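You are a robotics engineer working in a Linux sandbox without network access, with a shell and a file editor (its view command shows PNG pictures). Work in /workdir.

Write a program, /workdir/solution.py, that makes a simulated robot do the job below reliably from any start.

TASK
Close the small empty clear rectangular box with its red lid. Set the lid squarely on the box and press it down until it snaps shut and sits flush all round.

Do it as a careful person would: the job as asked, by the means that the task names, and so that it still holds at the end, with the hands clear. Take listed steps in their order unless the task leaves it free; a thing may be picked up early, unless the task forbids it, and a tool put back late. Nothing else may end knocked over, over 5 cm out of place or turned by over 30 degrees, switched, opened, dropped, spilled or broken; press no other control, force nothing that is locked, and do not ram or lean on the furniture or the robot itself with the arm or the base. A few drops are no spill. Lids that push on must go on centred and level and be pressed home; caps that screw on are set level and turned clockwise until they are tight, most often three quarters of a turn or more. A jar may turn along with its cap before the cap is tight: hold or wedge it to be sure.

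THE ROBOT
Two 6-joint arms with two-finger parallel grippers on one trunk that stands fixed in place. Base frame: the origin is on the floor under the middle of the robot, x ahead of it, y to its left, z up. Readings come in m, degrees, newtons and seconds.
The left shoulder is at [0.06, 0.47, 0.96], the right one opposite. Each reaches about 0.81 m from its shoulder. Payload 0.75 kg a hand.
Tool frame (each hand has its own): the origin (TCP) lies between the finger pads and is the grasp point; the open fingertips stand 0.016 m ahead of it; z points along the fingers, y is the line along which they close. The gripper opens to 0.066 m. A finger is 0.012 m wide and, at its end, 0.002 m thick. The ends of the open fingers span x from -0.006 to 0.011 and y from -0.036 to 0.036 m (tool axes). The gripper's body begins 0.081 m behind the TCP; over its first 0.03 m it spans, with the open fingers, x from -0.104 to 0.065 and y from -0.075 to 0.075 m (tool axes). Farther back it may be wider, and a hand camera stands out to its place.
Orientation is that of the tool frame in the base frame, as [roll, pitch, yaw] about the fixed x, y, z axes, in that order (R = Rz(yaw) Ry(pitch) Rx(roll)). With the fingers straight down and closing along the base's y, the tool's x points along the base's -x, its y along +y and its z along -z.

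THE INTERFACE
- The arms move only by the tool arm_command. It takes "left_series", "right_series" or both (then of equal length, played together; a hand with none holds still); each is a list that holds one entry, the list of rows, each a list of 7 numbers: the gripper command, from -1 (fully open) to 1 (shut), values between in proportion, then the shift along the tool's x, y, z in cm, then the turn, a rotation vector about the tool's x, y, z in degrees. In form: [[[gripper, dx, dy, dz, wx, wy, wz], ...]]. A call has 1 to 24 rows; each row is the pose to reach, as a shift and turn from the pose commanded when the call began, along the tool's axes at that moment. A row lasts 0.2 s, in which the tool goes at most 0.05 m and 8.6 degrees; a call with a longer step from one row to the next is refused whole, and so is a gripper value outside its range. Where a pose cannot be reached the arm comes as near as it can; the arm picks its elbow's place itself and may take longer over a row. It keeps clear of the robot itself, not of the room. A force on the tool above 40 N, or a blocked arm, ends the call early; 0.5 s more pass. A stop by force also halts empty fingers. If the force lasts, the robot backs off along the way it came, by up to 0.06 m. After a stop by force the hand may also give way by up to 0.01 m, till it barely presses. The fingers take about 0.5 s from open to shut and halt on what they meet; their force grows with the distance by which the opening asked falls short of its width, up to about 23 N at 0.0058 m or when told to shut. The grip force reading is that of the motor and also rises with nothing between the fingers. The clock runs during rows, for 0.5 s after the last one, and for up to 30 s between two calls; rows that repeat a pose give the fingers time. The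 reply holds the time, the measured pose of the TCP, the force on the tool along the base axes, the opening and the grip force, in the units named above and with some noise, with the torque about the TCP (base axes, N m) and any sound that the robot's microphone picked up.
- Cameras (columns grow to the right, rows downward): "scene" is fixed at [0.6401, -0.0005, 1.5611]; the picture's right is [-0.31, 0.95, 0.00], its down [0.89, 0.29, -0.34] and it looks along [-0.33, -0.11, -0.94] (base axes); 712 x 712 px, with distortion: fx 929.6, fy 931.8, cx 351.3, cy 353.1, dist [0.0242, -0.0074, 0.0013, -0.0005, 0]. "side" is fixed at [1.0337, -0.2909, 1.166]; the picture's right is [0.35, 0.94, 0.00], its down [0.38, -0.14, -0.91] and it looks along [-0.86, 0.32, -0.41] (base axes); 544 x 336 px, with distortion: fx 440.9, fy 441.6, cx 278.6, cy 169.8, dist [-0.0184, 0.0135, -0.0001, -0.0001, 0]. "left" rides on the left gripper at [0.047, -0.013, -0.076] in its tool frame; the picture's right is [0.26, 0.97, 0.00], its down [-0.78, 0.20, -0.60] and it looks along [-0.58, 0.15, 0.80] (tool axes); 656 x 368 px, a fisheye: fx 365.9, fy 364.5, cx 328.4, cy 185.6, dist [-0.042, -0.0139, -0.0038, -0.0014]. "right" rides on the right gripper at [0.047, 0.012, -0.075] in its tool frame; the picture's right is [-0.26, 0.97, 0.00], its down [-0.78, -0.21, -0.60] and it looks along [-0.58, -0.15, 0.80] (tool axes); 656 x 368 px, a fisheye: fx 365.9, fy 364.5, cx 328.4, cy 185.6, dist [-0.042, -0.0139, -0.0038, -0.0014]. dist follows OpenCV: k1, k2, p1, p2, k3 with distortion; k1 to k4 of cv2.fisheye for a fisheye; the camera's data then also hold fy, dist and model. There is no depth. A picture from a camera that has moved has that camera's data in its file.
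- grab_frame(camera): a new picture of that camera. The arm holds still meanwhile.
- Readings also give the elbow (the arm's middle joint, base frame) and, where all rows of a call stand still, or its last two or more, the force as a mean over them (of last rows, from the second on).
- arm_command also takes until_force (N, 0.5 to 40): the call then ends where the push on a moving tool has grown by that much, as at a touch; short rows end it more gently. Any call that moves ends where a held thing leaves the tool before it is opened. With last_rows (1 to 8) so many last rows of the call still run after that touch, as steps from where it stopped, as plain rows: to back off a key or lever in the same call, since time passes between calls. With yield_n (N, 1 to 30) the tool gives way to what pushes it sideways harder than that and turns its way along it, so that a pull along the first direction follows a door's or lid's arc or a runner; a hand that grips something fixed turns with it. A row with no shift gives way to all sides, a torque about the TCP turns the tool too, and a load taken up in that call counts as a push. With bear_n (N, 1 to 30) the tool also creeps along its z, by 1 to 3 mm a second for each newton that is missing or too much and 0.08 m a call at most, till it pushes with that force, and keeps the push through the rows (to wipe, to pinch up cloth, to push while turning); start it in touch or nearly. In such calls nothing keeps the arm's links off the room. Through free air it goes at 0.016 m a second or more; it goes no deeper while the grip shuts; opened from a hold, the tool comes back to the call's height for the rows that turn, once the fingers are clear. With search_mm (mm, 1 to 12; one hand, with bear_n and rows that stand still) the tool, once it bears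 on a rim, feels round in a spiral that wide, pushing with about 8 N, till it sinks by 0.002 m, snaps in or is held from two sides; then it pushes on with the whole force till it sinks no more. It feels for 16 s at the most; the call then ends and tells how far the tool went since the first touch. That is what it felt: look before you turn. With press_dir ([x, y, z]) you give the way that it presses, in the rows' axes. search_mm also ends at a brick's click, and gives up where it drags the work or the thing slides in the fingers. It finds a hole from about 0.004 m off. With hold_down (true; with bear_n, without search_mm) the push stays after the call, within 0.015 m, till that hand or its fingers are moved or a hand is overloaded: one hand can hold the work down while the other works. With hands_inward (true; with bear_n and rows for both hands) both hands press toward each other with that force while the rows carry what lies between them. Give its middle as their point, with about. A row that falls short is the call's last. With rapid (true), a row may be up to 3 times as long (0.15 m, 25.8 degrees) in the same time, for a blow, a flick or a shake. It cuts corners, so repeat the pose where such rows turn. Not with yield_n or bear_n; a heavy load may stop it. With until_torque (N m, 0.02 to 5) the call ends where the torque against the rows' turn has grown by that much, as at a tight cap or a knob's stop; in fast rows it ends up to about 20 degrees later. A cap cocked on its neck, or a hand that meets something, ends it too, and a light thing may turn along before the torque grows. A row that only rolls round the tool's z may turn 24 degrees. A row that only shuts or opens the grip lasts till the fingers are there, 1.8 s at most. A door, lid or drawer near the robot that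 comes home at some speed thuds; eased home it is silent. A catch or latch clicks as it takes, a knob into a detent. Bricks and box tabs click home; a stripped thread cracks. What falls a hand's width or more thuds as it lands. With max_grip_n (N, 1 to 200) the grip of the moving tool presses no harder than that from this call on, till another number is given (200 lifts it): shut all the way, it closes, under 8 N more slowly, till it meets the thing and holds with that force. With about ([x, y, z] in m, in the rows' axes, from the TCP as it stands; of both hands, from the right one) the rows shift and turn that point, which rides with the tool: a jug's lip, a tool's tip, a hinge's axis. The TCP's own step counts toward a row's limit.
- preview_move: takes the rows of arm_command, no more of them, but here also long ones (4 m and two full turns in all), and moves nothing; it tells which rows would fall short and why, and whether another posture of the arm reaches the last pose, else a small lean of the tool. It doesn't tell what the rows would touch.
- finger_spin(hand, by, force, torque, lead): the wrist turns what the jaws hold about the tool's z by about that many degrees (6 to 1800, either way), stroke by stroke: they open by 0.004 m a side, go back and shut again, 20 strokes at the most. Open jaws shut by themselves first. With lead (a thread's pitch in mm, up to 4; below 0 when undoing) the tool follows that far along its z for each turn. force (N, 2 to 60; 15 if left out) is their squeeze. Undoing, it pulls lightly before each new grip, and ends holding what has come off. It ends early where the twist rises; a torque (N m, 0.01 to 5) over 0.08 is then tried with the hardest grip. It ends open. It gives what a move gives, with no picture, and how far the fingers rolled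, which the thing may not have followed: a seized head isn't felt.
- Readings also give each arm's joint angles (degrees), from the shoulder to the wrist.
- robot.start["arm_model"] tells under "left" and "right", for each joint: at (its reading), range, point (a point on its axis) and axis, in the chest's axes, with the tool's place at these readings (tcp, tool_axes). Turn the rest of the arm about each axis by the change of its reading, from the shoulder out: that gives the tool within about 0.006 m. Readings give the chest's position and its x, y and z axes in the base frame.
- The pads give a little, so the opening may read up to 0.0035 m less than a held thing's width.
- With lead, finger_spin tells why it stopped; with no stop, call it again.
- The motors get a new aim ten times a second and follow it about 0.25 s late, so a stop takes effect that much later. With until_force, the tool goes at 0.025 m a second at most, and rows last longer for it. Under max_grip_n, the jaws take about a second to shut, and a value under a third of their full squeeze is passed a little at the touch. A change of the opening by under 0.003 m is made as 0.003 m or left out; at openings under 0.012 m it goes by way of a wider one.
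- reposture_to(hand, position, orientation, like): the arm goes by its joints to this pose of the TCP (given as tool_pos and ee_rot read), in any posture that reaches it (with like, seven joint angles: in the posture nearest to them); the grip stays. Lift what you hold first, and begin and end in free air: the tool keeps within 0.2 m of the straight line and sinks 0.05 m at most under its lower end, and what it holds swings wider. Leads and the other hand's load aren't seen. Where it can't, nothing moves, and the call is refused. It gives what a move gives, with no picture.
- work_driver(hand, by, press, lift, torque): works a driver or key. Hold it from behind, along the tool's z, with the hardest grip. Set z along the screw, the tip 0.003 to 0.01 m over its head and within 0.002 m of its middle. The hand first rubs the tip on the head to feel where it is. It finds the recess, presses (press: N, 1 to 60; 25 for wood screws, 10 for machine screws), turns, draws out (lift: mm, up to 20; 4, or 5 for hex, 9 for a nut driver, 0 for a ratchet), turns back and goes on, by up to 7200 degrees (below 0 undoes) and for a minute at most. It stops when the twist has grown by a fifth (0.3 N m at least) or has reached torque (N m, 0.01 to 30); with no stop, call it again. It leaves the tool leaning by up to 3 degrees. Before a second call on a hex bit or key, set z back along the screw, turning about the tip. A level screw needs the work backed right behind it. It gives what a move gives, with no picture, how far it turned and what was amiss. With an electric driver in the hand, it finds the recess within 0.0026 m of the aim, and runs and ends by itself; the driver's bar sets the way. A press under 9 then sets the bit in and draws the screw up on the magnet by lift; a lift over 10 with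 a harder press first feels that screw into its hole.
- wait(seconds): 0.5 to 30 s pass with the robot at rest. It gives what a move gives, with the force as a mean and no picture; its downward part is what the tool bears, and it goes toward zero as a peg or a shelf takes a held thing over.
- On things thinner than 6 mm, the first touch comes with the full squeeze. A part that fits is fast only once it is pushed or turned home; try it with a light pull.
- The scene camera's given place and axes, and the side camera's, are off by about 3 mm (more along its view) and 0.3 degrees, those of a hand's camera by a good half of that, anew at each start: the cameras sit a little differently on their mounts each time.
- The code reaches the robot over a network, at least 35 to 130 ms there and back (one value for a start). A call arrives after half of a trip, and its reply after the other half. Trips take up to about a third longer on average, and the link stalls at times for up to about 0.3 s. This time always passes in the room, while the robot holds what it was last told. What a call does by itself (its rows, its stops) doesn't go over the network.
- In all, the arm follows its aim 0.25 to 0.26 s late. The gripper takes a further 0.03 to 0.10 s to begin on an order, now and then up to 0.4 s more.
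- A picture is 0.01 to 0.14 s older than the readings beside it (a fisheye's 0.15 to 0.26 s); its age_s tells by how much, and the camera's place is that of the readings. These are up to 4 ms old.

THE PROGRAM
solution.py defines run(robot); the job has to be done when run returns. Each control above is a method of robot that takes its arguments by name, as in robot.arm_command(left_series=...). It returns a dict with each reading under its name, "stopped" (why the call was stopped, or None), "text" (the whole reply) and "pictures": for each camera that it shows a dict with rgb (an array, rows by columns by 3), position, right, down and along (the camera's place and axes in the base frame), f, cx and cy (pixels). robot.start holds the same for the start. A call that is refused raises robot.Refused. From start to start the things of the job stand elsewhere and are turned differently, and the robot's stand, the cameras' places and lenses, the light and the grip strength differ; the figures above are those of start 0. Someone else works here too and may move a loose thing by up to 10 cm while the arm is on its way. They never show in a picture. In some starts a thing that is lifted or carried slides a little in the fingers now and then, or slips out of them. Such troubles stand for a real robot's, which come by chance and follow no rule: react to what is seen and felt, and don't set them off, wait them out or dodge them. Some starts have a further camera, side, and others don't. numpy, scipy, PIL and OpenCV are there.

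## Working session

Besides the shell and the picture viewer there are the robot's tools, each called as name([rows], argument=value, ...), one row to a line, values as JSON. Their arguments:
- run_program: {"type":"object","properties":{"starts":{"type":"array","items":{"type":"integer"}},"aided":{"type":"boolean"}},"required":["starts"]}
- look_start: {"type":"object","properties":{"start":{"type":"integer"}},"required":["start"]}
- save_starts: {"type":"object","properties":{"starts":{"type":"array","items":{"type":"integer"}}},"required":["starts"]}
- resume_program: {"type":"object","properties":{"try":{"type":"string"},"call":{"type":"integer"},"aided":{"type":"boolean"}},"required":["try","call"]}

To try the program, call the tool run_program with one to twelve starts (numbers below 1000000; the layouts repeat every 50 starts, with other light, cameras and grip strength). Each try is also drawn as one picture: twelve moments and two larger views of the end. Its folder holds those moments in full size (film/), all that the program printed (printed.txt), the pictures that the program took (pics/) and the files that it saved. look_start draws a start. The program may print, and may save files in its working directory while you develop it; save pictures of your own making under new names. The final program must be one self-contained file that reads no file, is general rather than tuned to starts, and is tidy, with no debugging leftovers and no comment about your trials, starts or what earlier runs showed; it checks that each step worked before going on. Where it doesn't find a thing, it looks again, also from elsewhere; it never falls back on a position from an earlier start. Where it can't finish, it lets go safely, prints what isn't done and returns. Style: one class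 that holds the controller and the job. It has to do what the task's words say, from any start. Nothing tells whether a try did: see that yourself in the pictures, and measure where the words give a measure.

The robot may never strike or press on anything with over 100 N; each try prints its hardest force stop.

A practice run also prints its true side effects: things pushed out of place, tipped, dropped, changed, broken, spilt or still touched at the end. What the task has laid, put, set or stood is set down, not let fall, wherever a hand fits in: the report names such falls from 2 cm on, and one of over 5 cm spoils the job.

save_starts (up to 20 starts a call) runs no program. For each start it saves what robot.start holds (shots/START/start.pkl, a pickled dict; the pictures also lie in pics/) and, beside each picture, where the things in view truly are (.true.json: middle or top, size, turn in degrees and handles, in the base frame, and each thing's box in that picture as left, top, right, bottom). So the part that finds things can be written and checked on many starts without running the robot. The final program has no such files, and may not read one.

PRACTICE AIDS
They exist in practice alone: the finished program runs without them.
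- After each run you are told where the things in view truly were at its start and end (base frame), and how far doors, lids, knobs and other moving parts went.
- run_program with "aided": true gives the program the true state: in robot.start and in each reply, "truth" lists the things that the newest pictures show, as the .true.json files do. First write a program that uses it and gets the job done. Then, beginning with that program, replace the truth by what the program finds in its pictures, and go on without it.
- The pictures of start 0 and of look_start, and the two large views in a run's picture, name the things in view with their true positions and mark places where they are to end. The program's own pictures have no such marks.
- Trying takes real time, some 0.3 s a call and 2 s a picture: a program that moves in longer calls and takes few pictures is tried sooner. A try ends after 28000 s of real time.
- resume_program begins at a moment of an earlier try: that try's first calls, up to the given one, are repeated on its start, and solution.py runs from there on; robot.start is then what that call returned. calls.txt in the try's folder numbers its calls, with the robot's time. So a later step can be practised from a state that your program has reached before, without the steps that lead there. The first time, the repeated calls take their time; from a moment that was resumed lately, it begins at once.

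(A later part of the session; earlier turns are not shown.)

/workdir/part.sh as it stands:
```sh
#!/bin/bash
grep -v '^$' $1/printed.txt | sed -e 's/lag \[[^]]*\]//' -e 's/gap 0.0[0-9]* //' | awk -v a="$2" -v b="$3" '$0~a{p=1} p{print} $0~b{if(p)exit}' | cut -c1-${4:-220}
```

```bash
cd /workdir && sed -n 305,725p core.py
```

```text
    def look(self, camera):
        """A new picture; a hand's camera is placed by the corrected tool pose."""
        view = self.make_view(self.call("grab_frame", camera=camera)["pictures"][camera])
        for arm in self.arms:
            if arm.name == camera:
                view.pose = inv(self.read_pose(arm)) @ view.pose
                if arm.mount is None and arm.grip == self.OPEN:
                    tips = self.fit(view, np.eye(4), self.finger_outline, self.dark_edges, (22, 12, 6, 3, 3), (3, 0.15))
                    arm.mount = inv(tips.pose) if tips.share > 0.8 else None
                view.pose = (np.eye(4) if arm.mount is None else arm.mount) @ view.pose
                self.mask_fingers(view, self.reading[camera + "_finger_gap"])
                view.pose = self.tool(arm) @ view.pose
        return view

    def mask_fingers(self, view, gap):
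        runs = np.linspace(0, 4, 9)[:, None]
        for side in (1, -1):
            edges = [self.TIP_FRONT + runs * [-0.0036, 0, -0.02], self.TIP_REAR + runs * [0.0047, 0.0064 * side, -0.02]]
            finger = np.vstack([edges[0], edges[1] + [0, 0.002 * side, 0]]) + [0, side * gap / 2, 0]
            view.clear &= ~self.region(view, finger, 4)

    def region(self, view, points, margin):
        """The pixels that a convex thing covers, grown or shrunk by a margin."""
        mask = np.zeros(view.clear.shape, np.uint8)
        cv2.fillConvexPoly(mask, cv2.convexHull(self.project(view, points).round().astype(np.int32)), 1)
        return (cv2.dilate if margin > 0 else cv2.erode)(mask, np.ones((2 * abs(margin) + 1,) * 2)) > 0

    def lid_colour(self, view, lid):
        """How much each pixel's colour is one that the lid shows in this picture; glare turns it pale."""
        red, green, blue = cv2.split(view.rgb)
        bins = np.clip([green / 12, (red - green) / 3 + 4, (green - blue) / 3 + 10], 0, 21).astype(int)
        bins, points = np.ravel_multi_index(bins, (22,) * 3), apply(lid, np.vstack(self.lid_parts))
        inside, around = self.region(view, points, -5), self.region(view, points, 60) & ~self.region(view, points, 16)
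        own, other = (gaussian_filter(np.bincount(bins[mask & view.clear], minlength=22 ** 3).reshape(22, 22, 22) / 1.0, 0.7)
                      for mask in (inside, around))
        learnt = (own / (own + 2 * other + 0.5)).ravel()[bins] * (red - green > 12)
        return np.maximum(view.red, 0.3 * learnt).astype(np.float32)

    @staticmethod
    def make_view(picture):
        axes = Rotation.from_matrix(np.transpose([picture["right"], picture["down"], picture["along"]]))
        rgb = cv2.GaussianBlur(np.asarray(picture["rgb"], np.float32), (0, 0), 0.6)
        red, green, blue = cv2.split(rgb)
        off_hue = np.maximum(abs(green - blue) - 0.15 * (red - green), 0)  # Orange and pink are not the lid's red.
        fisheye = picture.get("model") == "fisheye"
        return SimpleNamespace(
            pose=pose(picture["position"], axes.as_rotvec(degrees=True)), rgb=rgb,
            least=0.6 if fisheye else 1,  # This much of an outline counts, even if less of it is in view.
            clear=np.pad(np.ones(np.array(red.shape) - 10, bool), 5),
            red=np.maximum(red - green - 2 * off_hue, 0) / (red + green + 25), blue=np.log(blue + 20), light=rgb.max(2),
            focal=np.array([picture["f"], picture.get("fy", picture["f"])]), centre=np.array([picture["cx"], picture["cy"]]),
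            dist=np.array(picture.get("dist", np.zeros(5)), float), fisheye=fisheye)

    @staticmethod
    def project(view, points):
        x, y, z = np.moveaxis(apply(inv(view.pose), points), -1, 0)
        d = view.dist
        if view.fisheye:
            radius = np.hypot(x, y) + 1e-12
            angle = np.minimum(np.arctan2(radius, z), 1.3)
            gain = angle * np.polyval([*d[::-1], 1], angle ** 2) / radius
            u, v = x * gain, y * gain
        else:
            x, y = np.clip([x, y] / np.maximum(z, 1e-3), -1, 1)
            square = x * x + y * y
            gain = np.polyval([d[4], d[1], d[0], 1], square) + 2 * (d[2] * y + d[3] * x)
            u, v = x * gain + d[3] * square, y * gain + d[2] * square
        return np.stack([u, v], -1) * view.focal + view.centre

    @staticmethod
    def sample(image, pixels):
        return cv2.remap(image, pixels.astype(np.float32), None, cv2.INTER_LINEAR, borderMode=cv2.BORDER_REPLICATE)

    @staticmethod
    def in_picture(view, pixels):
        columns, rows = np.moveaxis(np.clip(pixels, 0, np.array(view.clear.shape[::-1]) - 1).astype(int), -1, 0)
        return view.clear[rows, columns]

    # ---- Outlines: points as seen from an eye in the thing's frame, and the directions across them ----

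    def make_lid(self):
        layers = [(0, 0)] + [(0.0035 * (1 - np.cos(a)), self.LID_HEIGHT - 0.0039 * (1 - np.sin(a)))
                             for a in np.radians([0, 30, 60, 90])]
        body = [ring(*(np.array(self.LID) - inset * np.array([2, 2, 1])), z, 0.004)[0] for inset, z in layers]
        end, side = self.LID[0] / 2, self.TAB_WIDTH / 2
        tab = np.array(list(itertools.product((end - 0.002, end), (-side, side), (-self.TAB_DROP, 0.012))))
        return [np.vstack(body), tab, tab * [-1, 1, 1]]

    def lid_outline(self, eye):
        ahead = -unit(eye)
        right = unit(np.cross(ahead, [0.3, 0.5, 0.81]))

        def flat(points):
            return (points - eye) @ np.c_[right, np.cross(ahead, right)] / ((points - eye) @ ahead)[:, None]

        hulls = [ConvexHull(flat(part)) for part in self.lid_parts]
        points, normals = [], []
        for part, hull, spacing in zip(self.lid_parts, hulls, (0.004, 0.002, 0.002)):
            corners = part[hull.vertices]
            sides = np.roll(corners, -1, 0) - corners
            lengths = norm(np.cross(sides, unit(corners - eye)), axis=1)
            runs = np.r_[0, np.cumsum(lengths)]
            marks = np.arange(spacing / 2, runs[-1], spacing)
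            k = np.searchsorted(runs, marks) - 1
            point = corners[k] + sides[k] * ((marks - runs[k]) / lengths[k])[:, None]
            normal = unit(np.cross(sides[k], point - eye))
            normal *= np.sign(np.sum(normal * (point - part.mean(0)), 1))[:, None]
            beside = np.c_[flat(point + 0.0005 * normal), np.ones(len(point))]
            free = np.all([(beside @ other.equations.T).max(1) > 0 for other in hulls], 0)
            free &= (point[:, 2] > -1e-4) | (norm(eye) < 0.45)  # From high above, the tabs look dark rather than red.
            points.append(point[free])
            normals.append(normal[free])
        return np.vstack(points), np.vstack(normals)

    def box_outline(self, eye):
        points, out = ring(*self.RIM, self.RIM_HEIGHT, 0.003)
        return points, unit(np.cross(np.cross([0, 0, 1], out), points - eye))

    def finger_outline(self, eye):
        points, normals = [], []
        for side in (1, -1):
            front, rear = (corner + [0, 0.033 * side, 0] for corner in (self.TIP_FRONT, self.TIP_REAR))
            for start, edge in ((front, [-0.0036, 0, -0.02]), (front, rear - front), (rear, [0.0047, 0.0064 * side, -0.02])):
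                normal = unit(np.cross(edge, start - eye))
                normal *= np.sign(normal @ (start - (front + rear) / 2 + [0, 0, 0.01]))
                points.append(start + np.outer(np.linspace(0.15, 0.85, 8), edge))
                normals.append(np.tile(normal, (8, 1)))
        return np.vstack(points), np.vstack(normals)

    # ---- Edge finders: read(image, d) gives the picture d pixels across each outline point ----

    @staticmethod
    def peak(scores, offsets):
        k = np.clip(scores.argmax(1), 1, len(offsets) - 2)
        before, best, after = (scores[np.arange(len(k)), k + i] for i in (-1, 0, 1))
        fine = np.clip(0.5 * (after - before) / np.maximum(2 * best - before - after, 1e-6), -1, 1)
        return offsets[k] + fine * (offsets[1] - offsets[0]), best

    def red_edges(self, view, read, offsets, scale, normals):
        inner, inside, outside, outer = (read(view.lid, offsets + d) for d in (-3, -2, 2, 3))
        scores = (inside - outside) * (inner > 0.13) * (outer < 0.16) * (1 - 0.3 * abs(offsets) / offsets[-1])
        rough, found = offsets[scores.argmax(1)], scores.max(1) > 0.06
        colours = read(view.rgb, rough[:, None] + np.arange(-3, 3.1, 0.5))
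        lid, beyond = colours[:, :2].mean(1, keepdims=True), colours[:, -2:].mean(1, keepdims=True)
        cover = np.sum((colours - beyond) * (lid - beyond), 2) / (np.sum((lid - beyond) ** 2, 2) + 1e-6)
        if found.any() and not view.fisheye:  # Something far darker than the lid may be an arm in front of it.
            found &= (beyond.max((1, 2)) > 0.4 * np.median(lid[found, 0, 0])) | (offsets[-1] < 6)
        return rough + (np.clip(cover, -0.1, 1.1).sum(1) - 6.5) / 2, found

    def bead_edges(self, view, read, offsets, scale, normals):
        half = 1000 * (np.interp(abs(normals[:, 2]), (0, 1), self.BEAD) * scale)[:, None]
        blur = np.clip(0.3 * half, 1, 1.5)
        falls = [read(view.blue, offsets + side * (half - blur)) - read(view.blue, offsets + side * (half + blur))
                 for side in (1, -1)]
        offset, best = self.peak(np.sqrt(np.prod(np.clip(falls, 0, 0.12) + 0.01, 0)), offsets)
        return offset, best > 0.03

    def dark_edges(self, view, read, offsets, scale, normals):
        deep, inside, outside = (read(view.light, offsets + d) for d in (-4, -1.5, 1.5))
        darkest = inside.min(1, keepdims=True)
        offset, best = self.peak((outside - inside) / (darkest + 20) * np.minimum(1, (darkest + 40) / (deep + 1)), offsets)
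        return offset, best > 0.25

    # ---- Finding things ----

    def fit(self, view, guess, outline, edges, reaches, slack):
        """Pull an outline onto the edges within so many pixels of it.

        slack is how far off the guess may be, as (mm, degrees) or for all six freedoms. Returns the pose,
        its information matrix and the share of the outline that lies on edges.
        """
        place, prior = guess, np.diag(np.repeat(slack, 6 // len(slack)) ** -2.0)
        for reach in reaches:
            points, normals = outline(apply(inv(place), view.pose[:3, 3]))
            points, normals = apply(place, points), normals @ place[:3, :3].T
            pixels = self.project(view, points)
            across = self.project(view, points + normals / 1000) - pixels
            scale = norm(across, axis=1) + 1e-9
            across /= scale[:, None]

            def read(image, distance):
                return self.sample(image, pixels[:, None] + across[:, None] * distance[..., None])

            offset, found = edges(view, read, np.arange(-reach, reach + 0.1, 0.5), scale, normals)
            found &= self.in_picture(view, pixels + across * offset[:, None])
            jacobian = np.c_[normals, np.radians(1000 * np.cross(points - place[:3, 3], normals))] * scale[:, None]
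            step, spread = np.zeros(6), max(0.4, reach / 5)
            for patience in (4, 2, 1, 1):
                weights = found / (spread ** 2 + ((offset - jacobian @ step) / patience) ** 2) / 1.5
                information = jacobian.T @ (jacobian * weights[:, None])
                step = np.linalg.solve(information + prior, jacobian.T @ (weights * offset) + prior @ between(place, guess))
            place = moved(place, step)
        visible = max(self.in_picture(view, pixels).sum(), len(pixels) * view.least)
        share = np.sum(found & (abs(offset - jacobian @ step) < 1)) / visible
        return SimpleNamespace(pose=place, information=information, share=share)

    def fit_lid(self, view, guesses, reach=25, slack=(20, 10)):
        reaches = [r for r in (40, 25, 15, 8, 5) if r <= reach] + [3, 3]
        view.lid = view.red
        fits = [self.fit(view, guess, self.lid_outline, self.red_edges, reaches, slack) for guess in guesses]
        best = max(fits, key=lambda fit: fit.share)
        if best.share < 0.9 and view.fisheye:
            view.lid = self.lid_colour(view, best.pose)
            fits += [self.fit(view, guess, self.lid_outline, self.red_edges, reaches, slack) for guess in (best.pose, guesses[0])]
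        return max(fits, key=lambda fit: fit.share)

    def search(self, view, image, shape, height, band):
        """Scored places for a level rounded rectangle that is bright in the image, or has a bright band for a rim."""
        cell, margin = 0.002, 45
        x, y = np.meshgrid(np.arange(0.1, 0.85, cell), np.arange(-0.5, 0.5, cell), indexing="ij")
        pixels = self.project(view, np.stack([x, y, np.full_like(x, height)], -1))
        plan, seen = self.sample(cv2.GaussianBlur(image, (0, 0), 0.8), pixels), self.in_picture(view, pixels)
        falls = []
        for angle in np.arange(24) * np.pi / 12:
            shift = np.float32([[1, 0, -2.5 * np.sin(angle)], [0, 1, -2.5 * np.cos(angle)]])
            beside = cv2.warpAffine(plan, shift, plan.shape[::-1], borderMode=cv2.BORDER_REPLICATE)
            falls.append(np.tanh((plan - beside) / 0.05) * seen)
        if band:
            falls = [0.35 * a + 0.15 * b + 0.5 * np.minimum(a, b) for a, b in zip(falls, falls[12:] + falls[:12])]
        points, out = ring(*shape, 0, 0.007)
        rows, columns = np.array(plan.shape) - 2 * margin
        found = []
        for yaw in range(0, 180, 3):
            turn = pose(turn=(0, 0, yaw))
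            cells = np.round(apply(turn, points)[:, :2] / cell).astype(int) + margin
            ways = np.round((np.arctan2(out[:, 1], out[:, 0]) + np.radians(yaw)) * 12 / np.pi).astype(int) % 24
            scores = sum(falls[way][i:i + rows, j:j + columns] for (i, j), way in zip(cells, ways)) / len(points)
            at = tuple(np.array(np.unravel_index(scores.argmax(), scores.shape)) + margin)
            found.append((scores.max(), pose((x[at], y[at], height)) @ turn))
        return sorted(found, key=itemgetter(0), reverse=True)

    def find_lid(self, view):
        heights = np.arange(0.66, 0.87, 0.03) if self.table is None else self.table + np.array([0.02, 0.045, 0.07])
        shape, image = np.array(self.LID) - [0.005, 0.005, 0.0025], np.clip(view.red, 0.12, 0.3)
        _, place = max((self.search(view, image, shape, height, False)[0] for height in heights), key=itemgetter(0))
        place = raised(place, -self.LID_HEIGHT / 2)
        guesses = [place @ pose(turn=turn) for turn in ((0, 0, 0), (25, 0, 0), (-25, 0, 0), (0, 20, 0), (0, -20, 0))]
        for _ in range(2):
            leaning = self.fit_lid(view, guesses, 15, (30, 15))
            level = self.fit_lid(view, [place, levelled(leaning.pose)], 15, (30, 30, 30, 0.3, 0.3, 10))
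            place, guesses = levelled(level.pose), [leaning.pose, level.pose]
        support = self.box if self.placed or self.snapped else self.spot
        rests = support is None or (level.share > 0.8 and abs(level.pose - support)[2, 3] < 0.009)
        lid = level if not view.fisheye and (rests or level.share > leaning.share - 0.05) else leaning
        return lid.pose if lid.share > 0.55 and heights[0] - 0.04 < lid.pose[2, 3] < heights[-1] + 0.02 else None

    def find_box(self, view):
        slack, options = (15, 5) if view.fisheye else (10, 10, 6, 0.1, 0.1, 5), []
        view.clear &= view.red < 0.2
        for score, place in self.search(view, view.blue, self.RIM, self.table + self.SEAT_HEIGHT + self.RIM_HEIGHT, True)[:8]:
            box = self.fit(view, raised(place, -self.RIM_HEIGHT), self.box_outline, self.bead_edges, (8, 5, 3, 3), slack)
            options.append((score + box.share, box.pose))
        score, box = max(options, key=itemgetter(0))
        return box if score > 1.08 else None

    def correct(self, arm, supposed, seen):
        """Put the tool's pose right, as far as a fit tells where a thing that rides with it truly is."""
        tool, lever = self.tool(arm), np.eye(6)
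        lever[:3, 3:] = np.radians(1000 * np.cross(np.eye(3), supposed[:3, 3] - tool[:3, 3])).T
        weight, prior = lever.T @ seen.information / 4, np.diag(np.array([20, 20, 6, 0.5, 0.5, 6]) ** -2)
        step = np.linalg.solve(weight @ lever + prior, weight @ between(supposed, seen.pose))
        self.calibrate(arm, moved(tool, step))

    # ---- Planning ----

    def grasp(self, pitch, depth=0.0):
        """The tool's pose in the frame of a lid that it holds by the tab at -x.

        With no depth the fingertips end just above the tab's lower edge. Their front edges touch the
        skirt, and their front corners reach in under it, the farther the more the fingers lean.
        """
        turn = pose(turn=(0, -pitch, 0)) @ self.DOWN
        front, rear = apply(turn, [self.TIP_FRONT, self.TIP_REAR])
        below = min(0.006, self.TAB_DROP - (front[2] - rear[2])) + depth
        return pose((0.0002 * pitch - self.LID[0] / 2, 0, -below) - front) @ turn

    def hover(self, ahead, height, lean=LEAN):
        """The lid's pose in the box's frame, with the held end so far ahead of its place and above it."""
        end = self.LID[0] / 2
        return pose((ahead - end, 0, height), (0, -lean, 0)) @ pose((end, 0, 0))

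    def carried(self, lid, lean=LEAN):
        return levelled(lid, self.box[2, 3] + 0.07) @ pose(turn=(0, -lean, 0))

    def strain(self, arm, tools):
        """How awkward a series of tool poses is for an arm; infinite if it cannot follow them."""
        worst, angles = 0, None
        for tool in tools:
            angles = self.inverse(arm, tool, angles)
            ahead, above = apply(tool, self.LENS)[::2] - self.PLATFORM
            room = ahead + max(above, 0)
            if angles is None or angles[4] < 6 or angles[2] < 35 or room < 0:
                return np.inf
            excess = [(64 - angles[2]) / 11, (22 - angles[4]) / 7, (0.025 - room) / 0.012,
                      *(20 - (arm.limits[:, 1] - angles)) / 8, *(20 - (angles - arm.limits[:, 0])) / 8]
            setbacks = sum(norm(between(tool, place) * [1, 1, 0.5, 15, 15, 15]) < 60 for place in arm.setbacks)
            knocks = sum(norm(between(tool, place) * [1, 1, 0.5, 2, 2, 2]) < 70 for place in arm.knocks)
            worst = max(worst, np.sum(np.maximum(excess, 0) ** 2) + 2 * setbacks + 40 * knocks)
        return worst if worst < 80 else np.inf

    def grasp_depth(self, lid, pitch):
        """How deep the fingertips may go at a tab without meeting the table that the lid rests on."""
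        lowest = apply(lid, np.vstack(self.lid_parts))[:, 2].min()
        floor = lowest if lowest < self.table + 0.02 else self.table
        return min(0.001 * (not self.lies_flat(lid)), apply(lid @ self.grasp(pitch), self.FINGERS[:4])[:, 2].min() - floor)

    def gap_to_box(self, tool):
        """How far the fingers at this pose stay from the box's rim and the walls below it."""
        gaps = apply(inv(self.box) @ tool, self.FINGERS)[:, None] - ring(*self.RIM, self.RIM_HEIGHT, 0.004)[0]
        return norm(np.maximum(gaps, [-1, -1, 0]), axis=2).min() - self.BEAD[1]

    def leg(self, arm, grasp, start, *ends):
        """The strain of carrying the lid from one pose to others."""
        first, step = self.carried(start), between(self.carried(start), self.carried(ends[0]))
        way = [*ends, *(moved(first, step * part) for part in (1, 0.66, 0.33, 0)), start]
        return self.strain(arm, [lid @ grasp for lid in way]) + (step[5] / 150) ** 2

    def plan(self, arm, grasp, lid, limit=np.inf):
        """The cheapest way to the box with this hold: (cost, next pose of the lid, taker, taker's pitch)."""
        seats, hook = (self.box, self.box @ self.ABOUT_FACE), self.hover(-0.008, 0.007)
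        best = min(((self.leg(arm, grasp, lid, seat, seat @ hook), seat, None, None) for seat in seats), key=itemgetter(0))
        other = self.arms[arm is self.arms[0]]
        places = [lid[:3, 3] + part * (self.box - lid)[:3, 3] for part in (0.45, 0.9)] + [self.MIDDLE]
        for place, heading, lean in itertools.product(places, range(0, 360, 20), (self.LEAN, 0)):
            if min(best[0], limit) < self.HAND_OVER_COST:
                break
            meeting = self.carried(pose(place, (0, 0, heading)), lean)
            first = self.HAND_OVER_COST + self.leg(arm, grasp, lid, meeting)
            for seat, pitch in itertools.product(seats, self.PITCHES):
                crowding = max(0, tilt(grasp) - pitch - 150)  # The two hands meet unless they lean apart.
                cost = first + self.pitch_cost(pitch) + crowding ** 2
                if cost < min(best[0], limit):
                    cost += self.leg(other, self.grasp(pitch), meeting @ self.ABOUT_FACE, seat, seat @ hook)
                    best = min(best, (cost, meeting, other, pitch), key=itemgetter(0))
        return best

    @staticmethod
    def pitch_cost(pitch):
        return ((pitch - 23) / 7) ** 2

    def plan_pick(self):
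        """The cheapest pick: (cost, arm, the lid's pose with the tab to take at -x, the fingers' pitch)."""
        best = (np.inf, None, None, None)
        for pitch, arm, lid in itertools.product(self.PITCHES, self.arms, (self.lid, self.lid @ self.ABOUT_FACE)):
            depth = self.grasp_depth(lid, pitch)
            grasp, way = self.grasp(pitch, depth), ((0, 0), (0.011, 0.006), (0.015, 0.025), (pitch / 750, 0.07))
            tools = [lid @ pose((-back, 0, up)) @ grasp for back, up in way]
            excess = [-depth / 0.0012, (0.005 - min(map(self.gap_to_box, tools))) / 0.002, (150 - tilt(tools[0])) / 5]
            cost = self.strain(arm, tools) + self.pitch_cost(pitch) + np.sum(np.maximum(excess, 0) ** 2)
            if cost < best[0]:
                cost += self.plan(arm, grasp, lid, best[0] - cost)[0]
                best = min(best, (cost, arm, lid, pitch), key=itemgetter(0))
        return best

    def free_place(self, arm):
        """Where the held lid can be laid: where it was found, across the box or, failing these, right below."""
        lid, spot = self.tool(arm) @ arm.held, pose((0.01, 0, 0)) @ self.spot
        across = [self.box @ pose((0, 0, self.RIM_HEIGHT + self.BEAD[1]), (0, 0, angle)) for angle in (60, 90, 120)]
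        taken = np.all(abs(apply(inv(self.box) @ spot, self.lid_parts[0])[:, :2]) < np.array(self.RIM[:2]) / 2, 1).any()
        over_box = norm((lid - self.box)[:2, 3]) < 0.09
        options = [(50, levelled(lid, (across[0] if over_box else spot)[2, 3]))]
        for extra, place in [(100 * taken, spot)] + [(5, place) for place in across]:
            for end in (place, place @ self.ABOUT_FACE):
                options.append((extra + self.leg(arm, inv(arm.held), lid, end), end))
        return min(options, key=itemgetter(0))[1]

    def plan_touch(self, point):
        """The handier arm, its pose with the shut fingertips at a point, and a pose for looking at that point."""
        options = []
        for arm, pitch in itertools.product(self.free_arms(), (20, 27, 34)):
            reach = unit((point - arm.points[1]) * [1, 1, 0])
            turn = pose(turn=(0, 0, np.degrees(np.arctan2(reach[1], reach[0])))) @ pose(turn=(0, -pitch, 0)) @ self.DOWN
            tool = pose(point) @ turn @ pose(-self.TIP_REAR)
            cost = self.strain(arm, [tool, raised(tool, 0.06)]) + self.pitch_cost(pitch)
            options.append((cost, arm, tool, pose([0, 0, 0.07] - 0.003 * pitch * reach) @ tool))
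        return min(options, key=itemgetter(0))[1:]

    # ---- Sighting ----

    def scout(self, finder):
        """Look for a thing with the free hands: from high above first, then from close by."""
        for arm in self.free_arms():
            found = None
            for outward in (0.06, 0.24):
                with suppress(RuntimeError):
                    self.travel(arm, pose((0.27, outward * np.sign(arm.points[1, 1]), 1.04)) @ self.DOWN)
                    view = self.look(arm.name)
                    rough = finder(view)
                    if rough is not None:
                        self.travel(arm, pose(rough[:3, 3] - apply(view.pose, (0, 0, 0.28))) @ self.tool(arm))
                        view = self.look(arm.name)
                        found = finder(view)
                if found is not None:
                    break
            hand = self.tool(arm)[:3, 3]
            self.park(arm)
            if found is not None:  # A small lean is the hand's, not the thing's.
                turn = between(found, levelled(found))[3:] * (tilt(found) < 10)
                return pose(hand, turn) @ pose(-hand) @ found
        return None

    def locate_box(self, view, insist):
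        """Take the box's place from the scene camera's picture; returns whether it is in there."""
        box = in_view = self.find_box(view)
        if box is None and insist:
            box = self.scout(self.find_box)
        if box is not None:
            self.box = levelled(box, self.table + self.SEAT_HEIGHT)
        elif insist:
            raise RuntimeError("the box is not to be seen")
        return in_view is not None

    def survey(self):
        """With the arms out of the way, find the lid, and the box unless the lid covers it."""
        self.park_arms()
        view = self.look("scene")
        self.lid = self.find_lid(view)
        if self.lid is None:
            self.lid = self.scout(self.find_lid)
        if self.lid is None:
            raise RuntimeError("the lid is not to be seen")
```

```bash
cd /workdir && ./part.sh runs/036_start464 '== survey call 0' '== take call 11' 230 | head -70; ls runs/036_start464 runs/036_start464/pics | head -40
```

```text
== survey call 0 t 0.0
    1 r err [-1.1 -0.1  2.5  0.9 -0.6 -0.2] q [  3. -17. 115.   1.  81.   3.] F [12.0, 2.4, 5.4]   box [0.336, 0.082, 0.75] -13.0 t0 lid [0.35, -0.1, 0.738] 180.0 t0
    2 l err [-1.2  0.1  2.4 -1.  -0.9  0.2] q [  3. -17. 115.   1.  81.   3.] F [12.6, -1.9, 3.9]   box [0.336, 0.082, 0.75] -13.0 t0 lid [0.35, -0.1, 0.738] 180.0 t0
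  [3] lid scene share 1.00 [ 0.3535 -0.0914  0.7185] rpy [ 4.  1. -0.] d [ 15.5   8.6 -53.    4.    1.   -0.1]  box [0.336, 0.082, 0.75] -13.0 t0 lid [0.35, -0.1, 0.738] 180.0 t0
  [3] lid scene share 0.99 [ 0.3544 -0.0914  0.7156] rpy [ 0.  -0.  -0.1] d [ 16.4   8.6 -55.9   0.   -0.   -0.1]  box [0.336, 0.082, 0.75] -13.0 t0 lid [0.35, -0.1, 0.738] 180.0 t0
  [3] lid scene share 1.00 [ 0.3543 -0.0912  0.7156] rpy [ 2.4 -0.2 -0.2] d [ 0.8  0.3 -2.9 -1.6 -1.2 -0.1]  box [0.336, 0.082, 0.75] -13.0 t0 lid [0.35, -0.1, 0.738] 180.0 t0
  [3] lid scene share 1.00 [ 0.3544 -0.0914  0.7155] rpy [ 0.  -0.  -0.1] d [-0.   0.  -0.1  0.  -0.  -0. ]  box [0.336, 0.082, 0.75] -13.0 t0 lid [0.35, -0.1, 0.738] 180.0 t0
  box [0.3318 0.0838 0.7849] rpy [ -0.    0.  167.3]
== pick call 3 t 6.7
  plan inf 3.7 s
== pull_box call 3 t 6.7
    4 l err [-0.4  2.9  0.7  0.1 -0.2  0. ] q [ 55.   4. 114.  -0.  42.  -0.] F [-6.6, 10.2, 1.2]   box [0.336, 0.082, 0.75] -13.0 t0 lid [0.35, -0.1, 0.738] 180.0 t0
    5 l err [-0.7  0.7  0.4 -0.1 -0.3  0. ] q [ 55.   9. 118.  -0.  32.   0.] F [1.6, -0.7, 6.5]   box [0.336, 0.082, 0.75] -13.0 t0 lid [0.35, -0.1, 0.738] 180.0 t0
  box [0.3356 0.0868 0.7711] rpy [  0.4  -0.7 172.1]
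    7 l err [ 1.4  1.9 -0.9  0.1 -0.1  0. ] q [ 54.  26. 106.   1.  28.  -1.] F [-7.1, 11.4, 4.3]   box [0.387, 0.033, 0.75] -12.0 t0 lid [0.35, -0.1, 0.738] 180.0 t0
   !! 8 stopped in row 8 (left hand): the force on the tool passed its limit at 51 N (the readings are from after the stop); the commanded pose is now the measured one
    8 l err [ 11.7 -16.9  41.8  -3.9  -3.3  -0.3] q [ 54.  30. 106.  -0.  20.  -1.] F [-7.7, 10.3, 23.0]  
Trouble: the left arm was stopped: stopped in row 8 (left hand): the force on the tool passed its limit at 51 N (the readings are from after the stop); the commanded pose is now the measured one
== recover call 8 t 20.1
    9 l err [-0.8  2.  -1.6  0.5  0.7  0.2] q [54. 16. 99.  0. 41. -1.] F [0.3, -0.4, -8.7]   box [0.397, 0.014, 0.75] -12.0 t0 lid [0.35, -0.1, 0.738] 180.0 t0
    10 l err [-2.3 -0.4  2.9 -0.5 -0.2  0.4] q [  4. -17. 115.   0.  82.   4.] F [8.5, -1.5, -0.1]   box [0.397, 0.014, 0.75] -12.0 t0 lid [0.35, -0.1, 0.738] 180.0 t0
== survey call 10 t 25.6
  [11] lid scene share 1.00 [ 0.3541 -0.0912  0.7159] rpy [ 3.1 -0.2 -0.2] d [ 16.1   6.8 -51.1   3.1  -0.2  -0.2]  box [0.397, 0.014, 0.75] -12.0 t0 lid [0.35, -0.1, 0.738] 180.0 t0
  [11] lid scene share 0.99 [ 0.3546 -0.0912  0.7146] rpy [ 0.1 -0.  -0.1] d [ 16.6   6.8 -52.4   0.1  -0.   -0.1]  box [0.397, 0.014, 0.75] -12.0 t0 lid [0.35, -0.1, 0.738] 180.0 t0
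  [11] lid scene share 0.99 [ 0.3547 -0.091   0.7141] rpy [ 1.8 -0.6 -0.2] d [ 0.6  0.1 -1.8 -1.3 -0.3 -0.1]  box [0.397, 0.014, 0.75] -12.0 t0 lid [0.35, -0.1, 0.738] 180.0 t0
  [11] lid scene share 1.00 [ 0.3545 -0.0913  0.7148] rpy [ 0.  -0.  -0.1] d [-0.1 -0.   0.2  0.  -0.  -0. ]  box [0.397, 0.014, 0.75] -12.0 t0 lid [0.35, -0.1, 0.738] 180.0 t0
  box [0.3927 0.0172 0.7811] rpy [  0.    0.  167.8]
== pick call 11 t 25.6
  plan 18.5 right [ 0.3545 -0.0913  0.7155] rpy [  0.    0.  179.9] 10 2.2 s
== take call 11 t 25.6 right [ 0.3545 -0.0913  0.7155] rpy [  0.    0.  179.9] 10 0.0 0.003
runs/036_start464:
calls.txt
film
film.png
pics
printed.txt
rec.pkl
solution.py

runs/036_start464/pics:
000_left.json
000_left.png
000_right.json
000_right.png
000_scene.json
000_scene.png
000_side.json
000_side.png
004_scene.json
004_scene.png
008_left.json
008_left.png
015_scene.json
015_scene.png
020_right.json
020_right.png
024_right.json
024_right.png
031_right.json
031_right.png
037_right.json
037_right.png
040_right.json
040_right.png
042_right.json
042_right.png
045_right.json
045_right.png
046_scene.json
046_scene.png
```

```bash
cd /workdir && grep -E '^==|Trouble|BOXFIT|heard|plan|The box' runs/036_start464/printed.txt | cut -c1-200; grep -oE 'box \[[^]]*\] [-0-9.]+ t[0-9]+' runs/036_start464/printed.txt | uniq
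```

```text
== survey call 0 t 0.0
== pick call 3 t 6.7
  plan inf 3.7 s
== pull_box call 3 t 6.7
Trouble: the left arm was stopped: stopped in row 8 (left hand): the force on the tool passed its limit at 51 N (the readings are from after the stop); the commanded pose is now the measured one
== recover call 8 t 20.1
== survey call 10 t 25.6
== pick call 11 t 25.6
  plan 18.5 right [ 0.3545 -0.0913  0.7155] rpy [  0.    0.  179.9] 10 2.2 s
== take call 11 t 25.6 right [ 0.3545 -0.0913  0.7155] rpy [  0.    0.  179.9] 10 0.0 0.003
== deliver call 30 t 57.0 right
== hand_over call 31 t 57.0 right [ 0.3695 -0.0424  0.8304] rpy [  0.   0. 140.] left 22
== carry call 31 t 57.0 right [ 0.3695 -0.0424  0.8304] rpy [  0.   0. 140.]
== take call 39 t 69.1 left [ 0.3691 -0.0434  0.8294] rpy [ -0.2  -0.2 -40.1] 22 0.001 0.0015
== let_go call 55 t 90.7 right
== deliver call 59 t 101.6 left
== put call 60 t 101.6 left [0.3927 0.0172 0.7604] rpy [  0.    0.  -12.2]
== carry call 60 t 101.6 left [0.3871 0.0184 0.8311] rpy [  0.  -10.  -12.2]
  BOXFIT left wide share 1.03 d [ 3.9  2.3 10.  -0.1 -0.2  0.9] rel [-10.3  -4.2  49.3  -0.1  -9.1  -0.9] true [-13.3  -4.7  60.5] yaw -1.0 tilt 10
  BOXFIT left near share 0.90 d [ 0.6 -0.3  0.2 -0.1 -0.2  0. ] rel [ 4.1 -1.5 54.6  0.1 -9.3 -0.4] true [ 1.6 -2.7 56.5] yaw 0.0 tilt 11
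== let_go call 76 t 125.6 left
== survey call 78 t 129.5
== press call 81 t 135.4
   !! 92 heard: snap
== survey call 93 t 156.7
The box is shut.
box [0.336, 0.082, 0.75] -13.0 t0
box [0.387, 0.033, 0.75] -12.0 t0
box [0.397, 0.014, 0.75] -12.0 t0
box [0.398, 0.012, 0.75] -12.0 t0
box [0.401, 0.011, 0.75] -12.0 t0
box [0.405, 0.01, 0.751] -12.0 t1
box [0.407, 0.014, 0.75] -11.0 t0
box [0.408, 0.013, 0.75] -11.0 t0
box [0.409, 0.012, 0.75] -11.0 t0
box [0.409, 0.011, 0.75] -11.0 t0
```

```bash
cd /workdir && ./part.sh runs/036_start514 '== survey call 0' 'Not done' 230 | grep -vE '^\s+\[[0-9]+\] lid scene' | head -120
```

```text
== survey call 0 t 0.0
    1 r err [-0.8 -0.1  2.4  1.  -0.7 -0.1] q [  3. -17. 115.   1.  81.   3.] F [11.7, 2.2, 4.8]   box [0.336, 0.082, 0.75] -12.0 t0 lid [0.35, -0.1, 0.738] -180.0 t0
    2 l err [-1.3  0.7  2.1 -0.7 -1.  -0. ] q [  3. -17. 115.   1.  81.   3.] F [13.2, -2.1, 2.1]   box [0.336, 0.082, 0.75] -12.0 t0 lid [0.35, -0.1, 0.738] -180.0 t0
  box [0.3436 0.0826 0.7779] rpy [  0.    0.  167.7]
== pick call 3 t 6.2
  plan inf 3.0 s
== pull_box call 3 t 6.2
    4 l err [-0.2  0.4 -0.4 -0.1 -0.4 -0. ] q [ 54.   5. 111.  -0.  44.   0.] F [-4.8, 8.5, 1.4]   box [0.336, 0.082, 0.75] -12.0 t0 lid [0.35, -0.1, 0.738] -180.0 t0
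    5 l err [ 0.6  0.7 -0.6 -0.1 -0.3 -0. ] q [ 54.  10. 116.  -0.  35.   0.] F [0.3, -2.4, 7.1]   box [0.336, 0.082, 0.75] -12.0 t0 lid [0.35, -0.1, 0.738] -180.0 t0
  box [0.335  0.0857 0.7712] rpy [  0.8  -1.  171.4]
    7 l err [-0.4  1.4 -1.9  0.1 -0.4  0. ] q [ 55.  25. 106.  -1.  29.   2.] F [-7.1, 11.3, 5.2]   box [0.336, 0.082, 0.75] -12.0 t0 lid [0.35, -0.1, 0.738] -180.0 t0
    8 l err [ 1.8  2.1 -1.3  0.1 -0.4 -0.1] q [ 54.  33. 107.  -1.  20.   2.] F [-7.1, 8.7, 5.8]  
    9 l err [-1.2 -1.1 -0.6  0.  -0.2 -0.1] q [ 47.  43.  85.   4.  32. -10.] F [-12.5, 12.0, 4.2]   box [0.371, 0.074, 0.75] -13.0 t0 lid [0.35, -0.1, 0.738] -180.0 t0
    10 l err [-0.5  0.7 -1.7  0.2 -0.1 -0.1] q [49. 40. 92.  3. 28. -8.] F [12.1, -13.3, -7.1]   box [0.371, 0.074, 0.75] -13.0 t0 lid [0.35, -0.1, 0.738] -180.0 t0
    11 l err [-1.3  0.2 -1.7 -0.1  0.1  0.1] q [49. 33. 92.  3. 36. -7.] F [0.0, 1.3, -9.6]   box [0.371, 0.074, 0.75] -13.0 t0 lid [0.35, -0.1, 0.738] -180.0 t0
    12 l err [-1.3 -0.1 -1.8 -0.1 -0.1 -0.1] q [49. 23. 85.  2. 52. -6.] F [0.2, 0.1, -8.6]   box [0.371, 0.074, 0.75] -13.0 t0 lid [0.35, -0.1, 0.738] -180.0 t0
    13 l err [-1.  -2.   2.4 -1.1 -0.9 -0.4] q [  4. -17. 115.   1.  81.   3.] F [13.0, -2.2, 2.6]   box [0.371, 0.074, 0.75] -13.0 t0 lid [0.35, -0.1, 0.738] -180.0 t0
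== survey call 13 t 36.4
  box [0.3782 0.075  0.7786] rpy [  0.    0.  167.5]
== pick call 14 t 36.4
  plan 11.2 right [ 0.3623 -0.0985  0.7254] rpy [0.  0.  0.1] 14 4.9 s
== take call 14 t 36.4 right [ 0.3623 -0.0985  0.7254] rpy [0.  0.  0.1] 14 0.0 0.003
    15 r err [-0.4 -0.8 -1.5 -0.4 -0.   0.1] q [ 68.  12. 100. -15.  64.  74.] F [-5.6, -12.5, -0.7]   box [0.371, 0.074, 0.75] -13.0 t0 lid [0.35, -0.1, 0.738] -180.0 t0
    16 r err [ 0.6  0.   0.1  0.  -0.1  0.3] q [ 68.  25. 108. -19.  43.  82.] F [0.5, 4.0, 5.6]   box [0.371, 0.074, 0.75] -13.0 t0 lid [0.35, -0.1, 0.738] -180.0 t0
  [17] lid right share 1.00 [ 0.3515 -0.0946  0.7315] rpy [ 0.3 -1.3  0.5] d [-10.8   3.8   6.1   0.3  -1.3   0.3]  box [0.371, 0.074, 0.75] -13.0 t0 lid [0.35, -0.1, 0.738] -180.0 t0
     cal right [-1.4  0.5 -0.4  0.8 -0.  -1.6] rest [-4.2  0.5  1.5  0.   0.7 -0.1]
   !! 18 right hand out of reach, approached as far as the arm can: row 3 (row 3: the arm would meet the robot's body; short by 0.009 m and 0.0 degrees)
    18 r err [ 4.7 -1.5 15.3 -0.5  0.4  0. ] q [ 69.  29. 109. -22.  39.  86.] F [1.7, 1.4, 5.7]  
Trouble: the right arm fell short of its aim
== recover call 18 t 48.5
    19 r err [-2.1 -1.1  2.1  0.6 -0.3  0.3] q [ 70.  11. 101. -16.  63.  75.] F [-0.5, -1.0, -8.4]   box [0.371, 0.074, 0.75] -13.0 t0 lid [0.35, -0.1, 0.738] -180.0 t0
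    20 r err [-3.  -2.4  0.5  1.2 -0.9 -0.5] q [  3. -17. 116.   1.  81.   3.] F [11.3, 2.1, 1.6]   box [0.371, 0.074, 0.75] -13.0 t0 lid [0.35, -0.1, 0.738] -180.0 t0
== survey call 20 t 55.2
  box [0.3782 0.075  0.7786] rpy [  0.    0.  167.4]
== pick call 21 t 55.2
  plan 91.2 right [ 0.3622 -0.0985  0.7265] rpy [0.  0.  0.2] 10 5.0 s
== pull_box call 21 t 55.2
    22 l err [ 0.3  0.6 -1.5  0.  -0.2  0.1] q [ 51.   9. 105.  -0.  46.   0.] F [-4.7, 6.4, 1.5]   box [0.371, 0.074, 0.75] -13.0 t0 lid [0.35, -0.1, 0.738] -180.0 t0
    23 l err [-0.1 -0.3 -0.4 -0.1 -0.4  0.2] q [ 51.  14. 109.  -1.  37.   1.] F [2.3, -2.3, 6.3]   box [0.371, 0.074, 0.75] -13.0 t0 lid [0.35, -0.1, 0.738] -180.0 t0
  box [0.3697 0.0777 0.7713] rpy [  0.6  -1.2 170.9]
    25 l err [-1.   1.6 -1.6  0.3 -0.4 -0.2] q [52. 28. 99. -1. 32.  1.] F [-7.8, 12.1, 3.4]   box [0.371, 0.074, 0.75] -13.0 t0 lid [0.35, -0.1, 0.738] -180.0 t0
    26 l err [ 1.   1.  -0.2  0.2 -0.6 -0. ] q [ 52.  36. 100.  -2.  24.   2.] F [-5.0, 6.5, 5.7]  
    27 l err [-0.6  0.4 -2.1  0.1  0.2 -0.2] q [45. 48. 75.  4. 37. -9.] F [-14.3, 13.5, 4.5]   box [0.406, 0.067, 0.75] -14.0 t0 lid [0.35, -0.1, 0.738] -180.0 t0
    28 l err [-1.   0.2 -2.8  0.3  0.5 -0.2] q [47. 44. 83.  3. 33. -7.] F [14.7, -13.8, -7.9]   box [0.406, 0.067, 0.75] -14.0 t0 lid [0.35, -0.1, 0.738] -180.0 t0
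    29 l err [-2.1 -0.7 -3.6 -0.1  0.3 -0.5] q [47. 38. 82.  3. 40. -7.] F [0.1, 0.9, -8.9]   box [0.406, 0.067, 0.75] -14.0 t0 lid [0.35, -0.1, 0.738] -180.0 t0
    30 l err [-2.1 -1.9 -2.5 -0.1  0.4 -0.5] q [47. 29. 74.  3. 58. -7.] F [0.4, 0.2, -8.9]   box [0.406, 0.067, 0.75] -14.0 t0 lid [0.35, -0.1, 0.738] -180.0 t0
    31 l err [-1.3 -1.4  2.3 -1.3 -0.8 -0.6] q [  3. -17. 115.   1.  81.   3.] F [12.3, -1.8, 1.3]   box [0.406, 0.067, 0.75] -14.0 t0 lid [0.35, -0.1, 0.738] -180.0 t0
== survey call 31 t 84.5
  box [0.4135 0.0676 0.7785] rpy [  0.    0.  166.1]
== pick call 32 t 84.5
  plan 90.0 right [ 0.3622 -0.0985  0.7265] rpy [0.  0.  0.1] 10 3.1 s
== take call 32 t 84.5 right [ 0.3622 -0.0985  0.7265] rpy [0.  0.  0.1] 10 0.0 0.003
    33 r err [-0.7 -0.1 -1.6  0.5 -0.2 -0. ] q [ 66.  13.  98. -10.  65.  70.] F [-1.5, -5.3, 1.2]   box [0.406, 0.067, 0.75] -14.0 t0 lid [0.35, -0.1, 0.738] -180.0 t0
    34 r err [-0.1 -0.3 -0.4  0.5  0.   0.2] q [ 66.  26. 107. -13.  44.  74.] F [-0.2, 1.5, 5.6]   box [0.406, 0.067, 0.75] -14.0 t0 lid [0.35, -0.1, 0.738] -180.0 t0
  [35] lid right share 1.00 [ 0.3517 -0.096   0.7314] rpy [-0.1 -1.3  0.4] d [-10.6   2.5   4.9  -0.1  -1.3   0.2]  box [0.406, 0.067, 0.75] -14.0 t0 lid [0.35, -0.1, 0.738] -180.0 t0
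     cal right [-1.4  0.5 -0.4  0.9 -0.1 -1.7] rest [-4.2  0.3  1.4 -0.   0.7 -0.1]
   !! 36 right hand out of reach, approached as far as the arm can: row 4 (row 4: the arm would meet the robot's body; short by 0.007 m and 0.0 degrees)
    36 r err [ 2.6  0.   8.8  0.3  0.3 -0.1] q [ 68.  30. 108. -16.  39.  80.] F [1.4, 1.8, 5.3]  
Trouble: the right arm fell short of its aim
== recover call 36 t 96.5
    37 r err [-0.8 -1.5  1.1  0.2 -0.5 -0.2] q [ 68.  12.  99. -12.  64.  72.] F [0.5, -1.2, -8.8]   box [0.406, 0.067, 0.75] -14.0 t0 lid [0.35, -0.1, 0.738] -180.0 t0
    38 r err [-2.3 -1.4  1.1  1.  -0.9 -0.2] q [  3. -17. 116.   1.  81.   3.] F [11.0, 2.7, 1.2]   box [0.406, 0.067, 0.75] -14.0 t0 lid [0.35, -0.1, 0.738] -180.0 t0
== survey call 38 t 102.9
  box [0.4136 0.0676 0.7784] rpy [  0.    0.  166.1]
== pick call 39 t 102.9
  plan inf 0.5 s
Trouble: no hand can bring the lid to the box
== recover call 39 t 102.9
== survey call 39 t 102.9
  box [0.4135 0.0676 0.7785] rpy [  0.    0.  166.1]
== pick call 40 t 102.9
  plan inf 0.6 s
Trouble: no hand can bring the lid to the box
== recover call 40 t 102.9
== survey call 40 t 102.9
  box [0.4135 0.0676 0.7785] rpy [  0.    0.  166.1]
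== pick call 41 t 102.9
  plan inf 0.5 s
Trouble: no hand can bring the lid to the box
== recover call 41 t 102.9
== survey call 41 t 102.9
  box [0.4135 0.0676 0.7785] rpy [  0.    0.  166.1]
== pick call 42 t 102.9
  plan inf 0.6 s
Trouble: no hand can bring the lid to the box
== recover call 42 t 102.9
== survey call 42 t 102.9
  box [0.4135 0.0676 0.7788] rpy [  0.    0.  166.1]
== pick call 43 t 102.9
  plan inf 0.6 s
Trouble: no hand can bring the lid to the box
== recover call 43 t 102.9
== survey call 43 t 102.9
  box [0.4135 0.0676 0.7785] rpy [  0.    0.  166.1]
== pick call 44 t 102.9
  plan inf 0.8 s
Trouble: no hand can bring the lid to the box
== recover call 44 t 102.9
== survey call 44 t 102.9
  box [0.4136 0.0676 0.7784] rpy [  0.    0.  166.2]
== pick call 45 t 102.9
  plan inf 0.5 s
Trouble: no hand can bring the lid to the box
== recover call 45 t 102.9
== survey call 45 t 102.9
  box [0.4135 0.0676 0.7784] rpy [  0.    0.  166.1]
== pick call 46 t 102.9
  plan inf 0.9 s
Trouble: no hand can bring the lid to the box
== recover call 46 t 102.9
== survey call 46 t 102.9
  box [0.4135 0.0676 0.7786] rpy [  0.    0.  166.1]
== pick call 47 t 102.9
  plan inf 0.7 s
Trouble: no hand can bring the lid to the box
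== recover call 47 t 102.9
Not done: the lid has not snapped onto the box.
```

```bash
cd /workdir && cat t23.py; cat runs/036_start464/calls.txt | head -14
```

```text
from dev import *; from t5 import things
class R:
    Refused=Exception
    def __init__(s,d): s.start=d
for s in range(30):
    d=pickle.load(open(f'shots/{s}/start.pkl','rb')); b=BoxCloser(R(d)); th=things(s)
    L=pose([*th['lid']['centre'][:2],0.73],[0,0,th['lid']['yaw']]); B=pose([*th['sample box']['centre'][:2],0.772],[0,0,th['sample box']['yaw']])
    b.table=0.72; b.lid,b.box=L,B
    t0=time.time(); C,arm,l,pitch=b.plan_pick(); t0=time.time()-t0
    if arm is None: print(s,'none',round(t0,1)); continue
    c,g,tk,p2=b.plan(arm,b.grasp(pitch),l)
    hd=lambda T:round(np.degrees(np.arctan2(T[1,0],T[0,0])))
    print(s,'lid',L[:2,3],hd(l),'box',B[:2,3],hd(B),'C',round(C,1),f'{t0:.1f}s',arm.name,pitch,round(c,1),'->',hd(g),tk and (tk.name,p2,np.round(g[:2,3],2)),'side' in d['pictures'])
1 3.5 s arm_command
2 6.7 s arm_command
3 6.7 s grab_frame
4 13.7 s arm_command
5 15.4 s arm_command
6 15.5 s grab_frame
7 18.1 s arm_command
8 20.1 s arm_command
9 22.3 s arm_command
10 25.6 s arm_command
11 25.7 s grab_frame
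12 33.2 s arm_command
13 35.4 s arm_command
14 37.6 s arm_command
```

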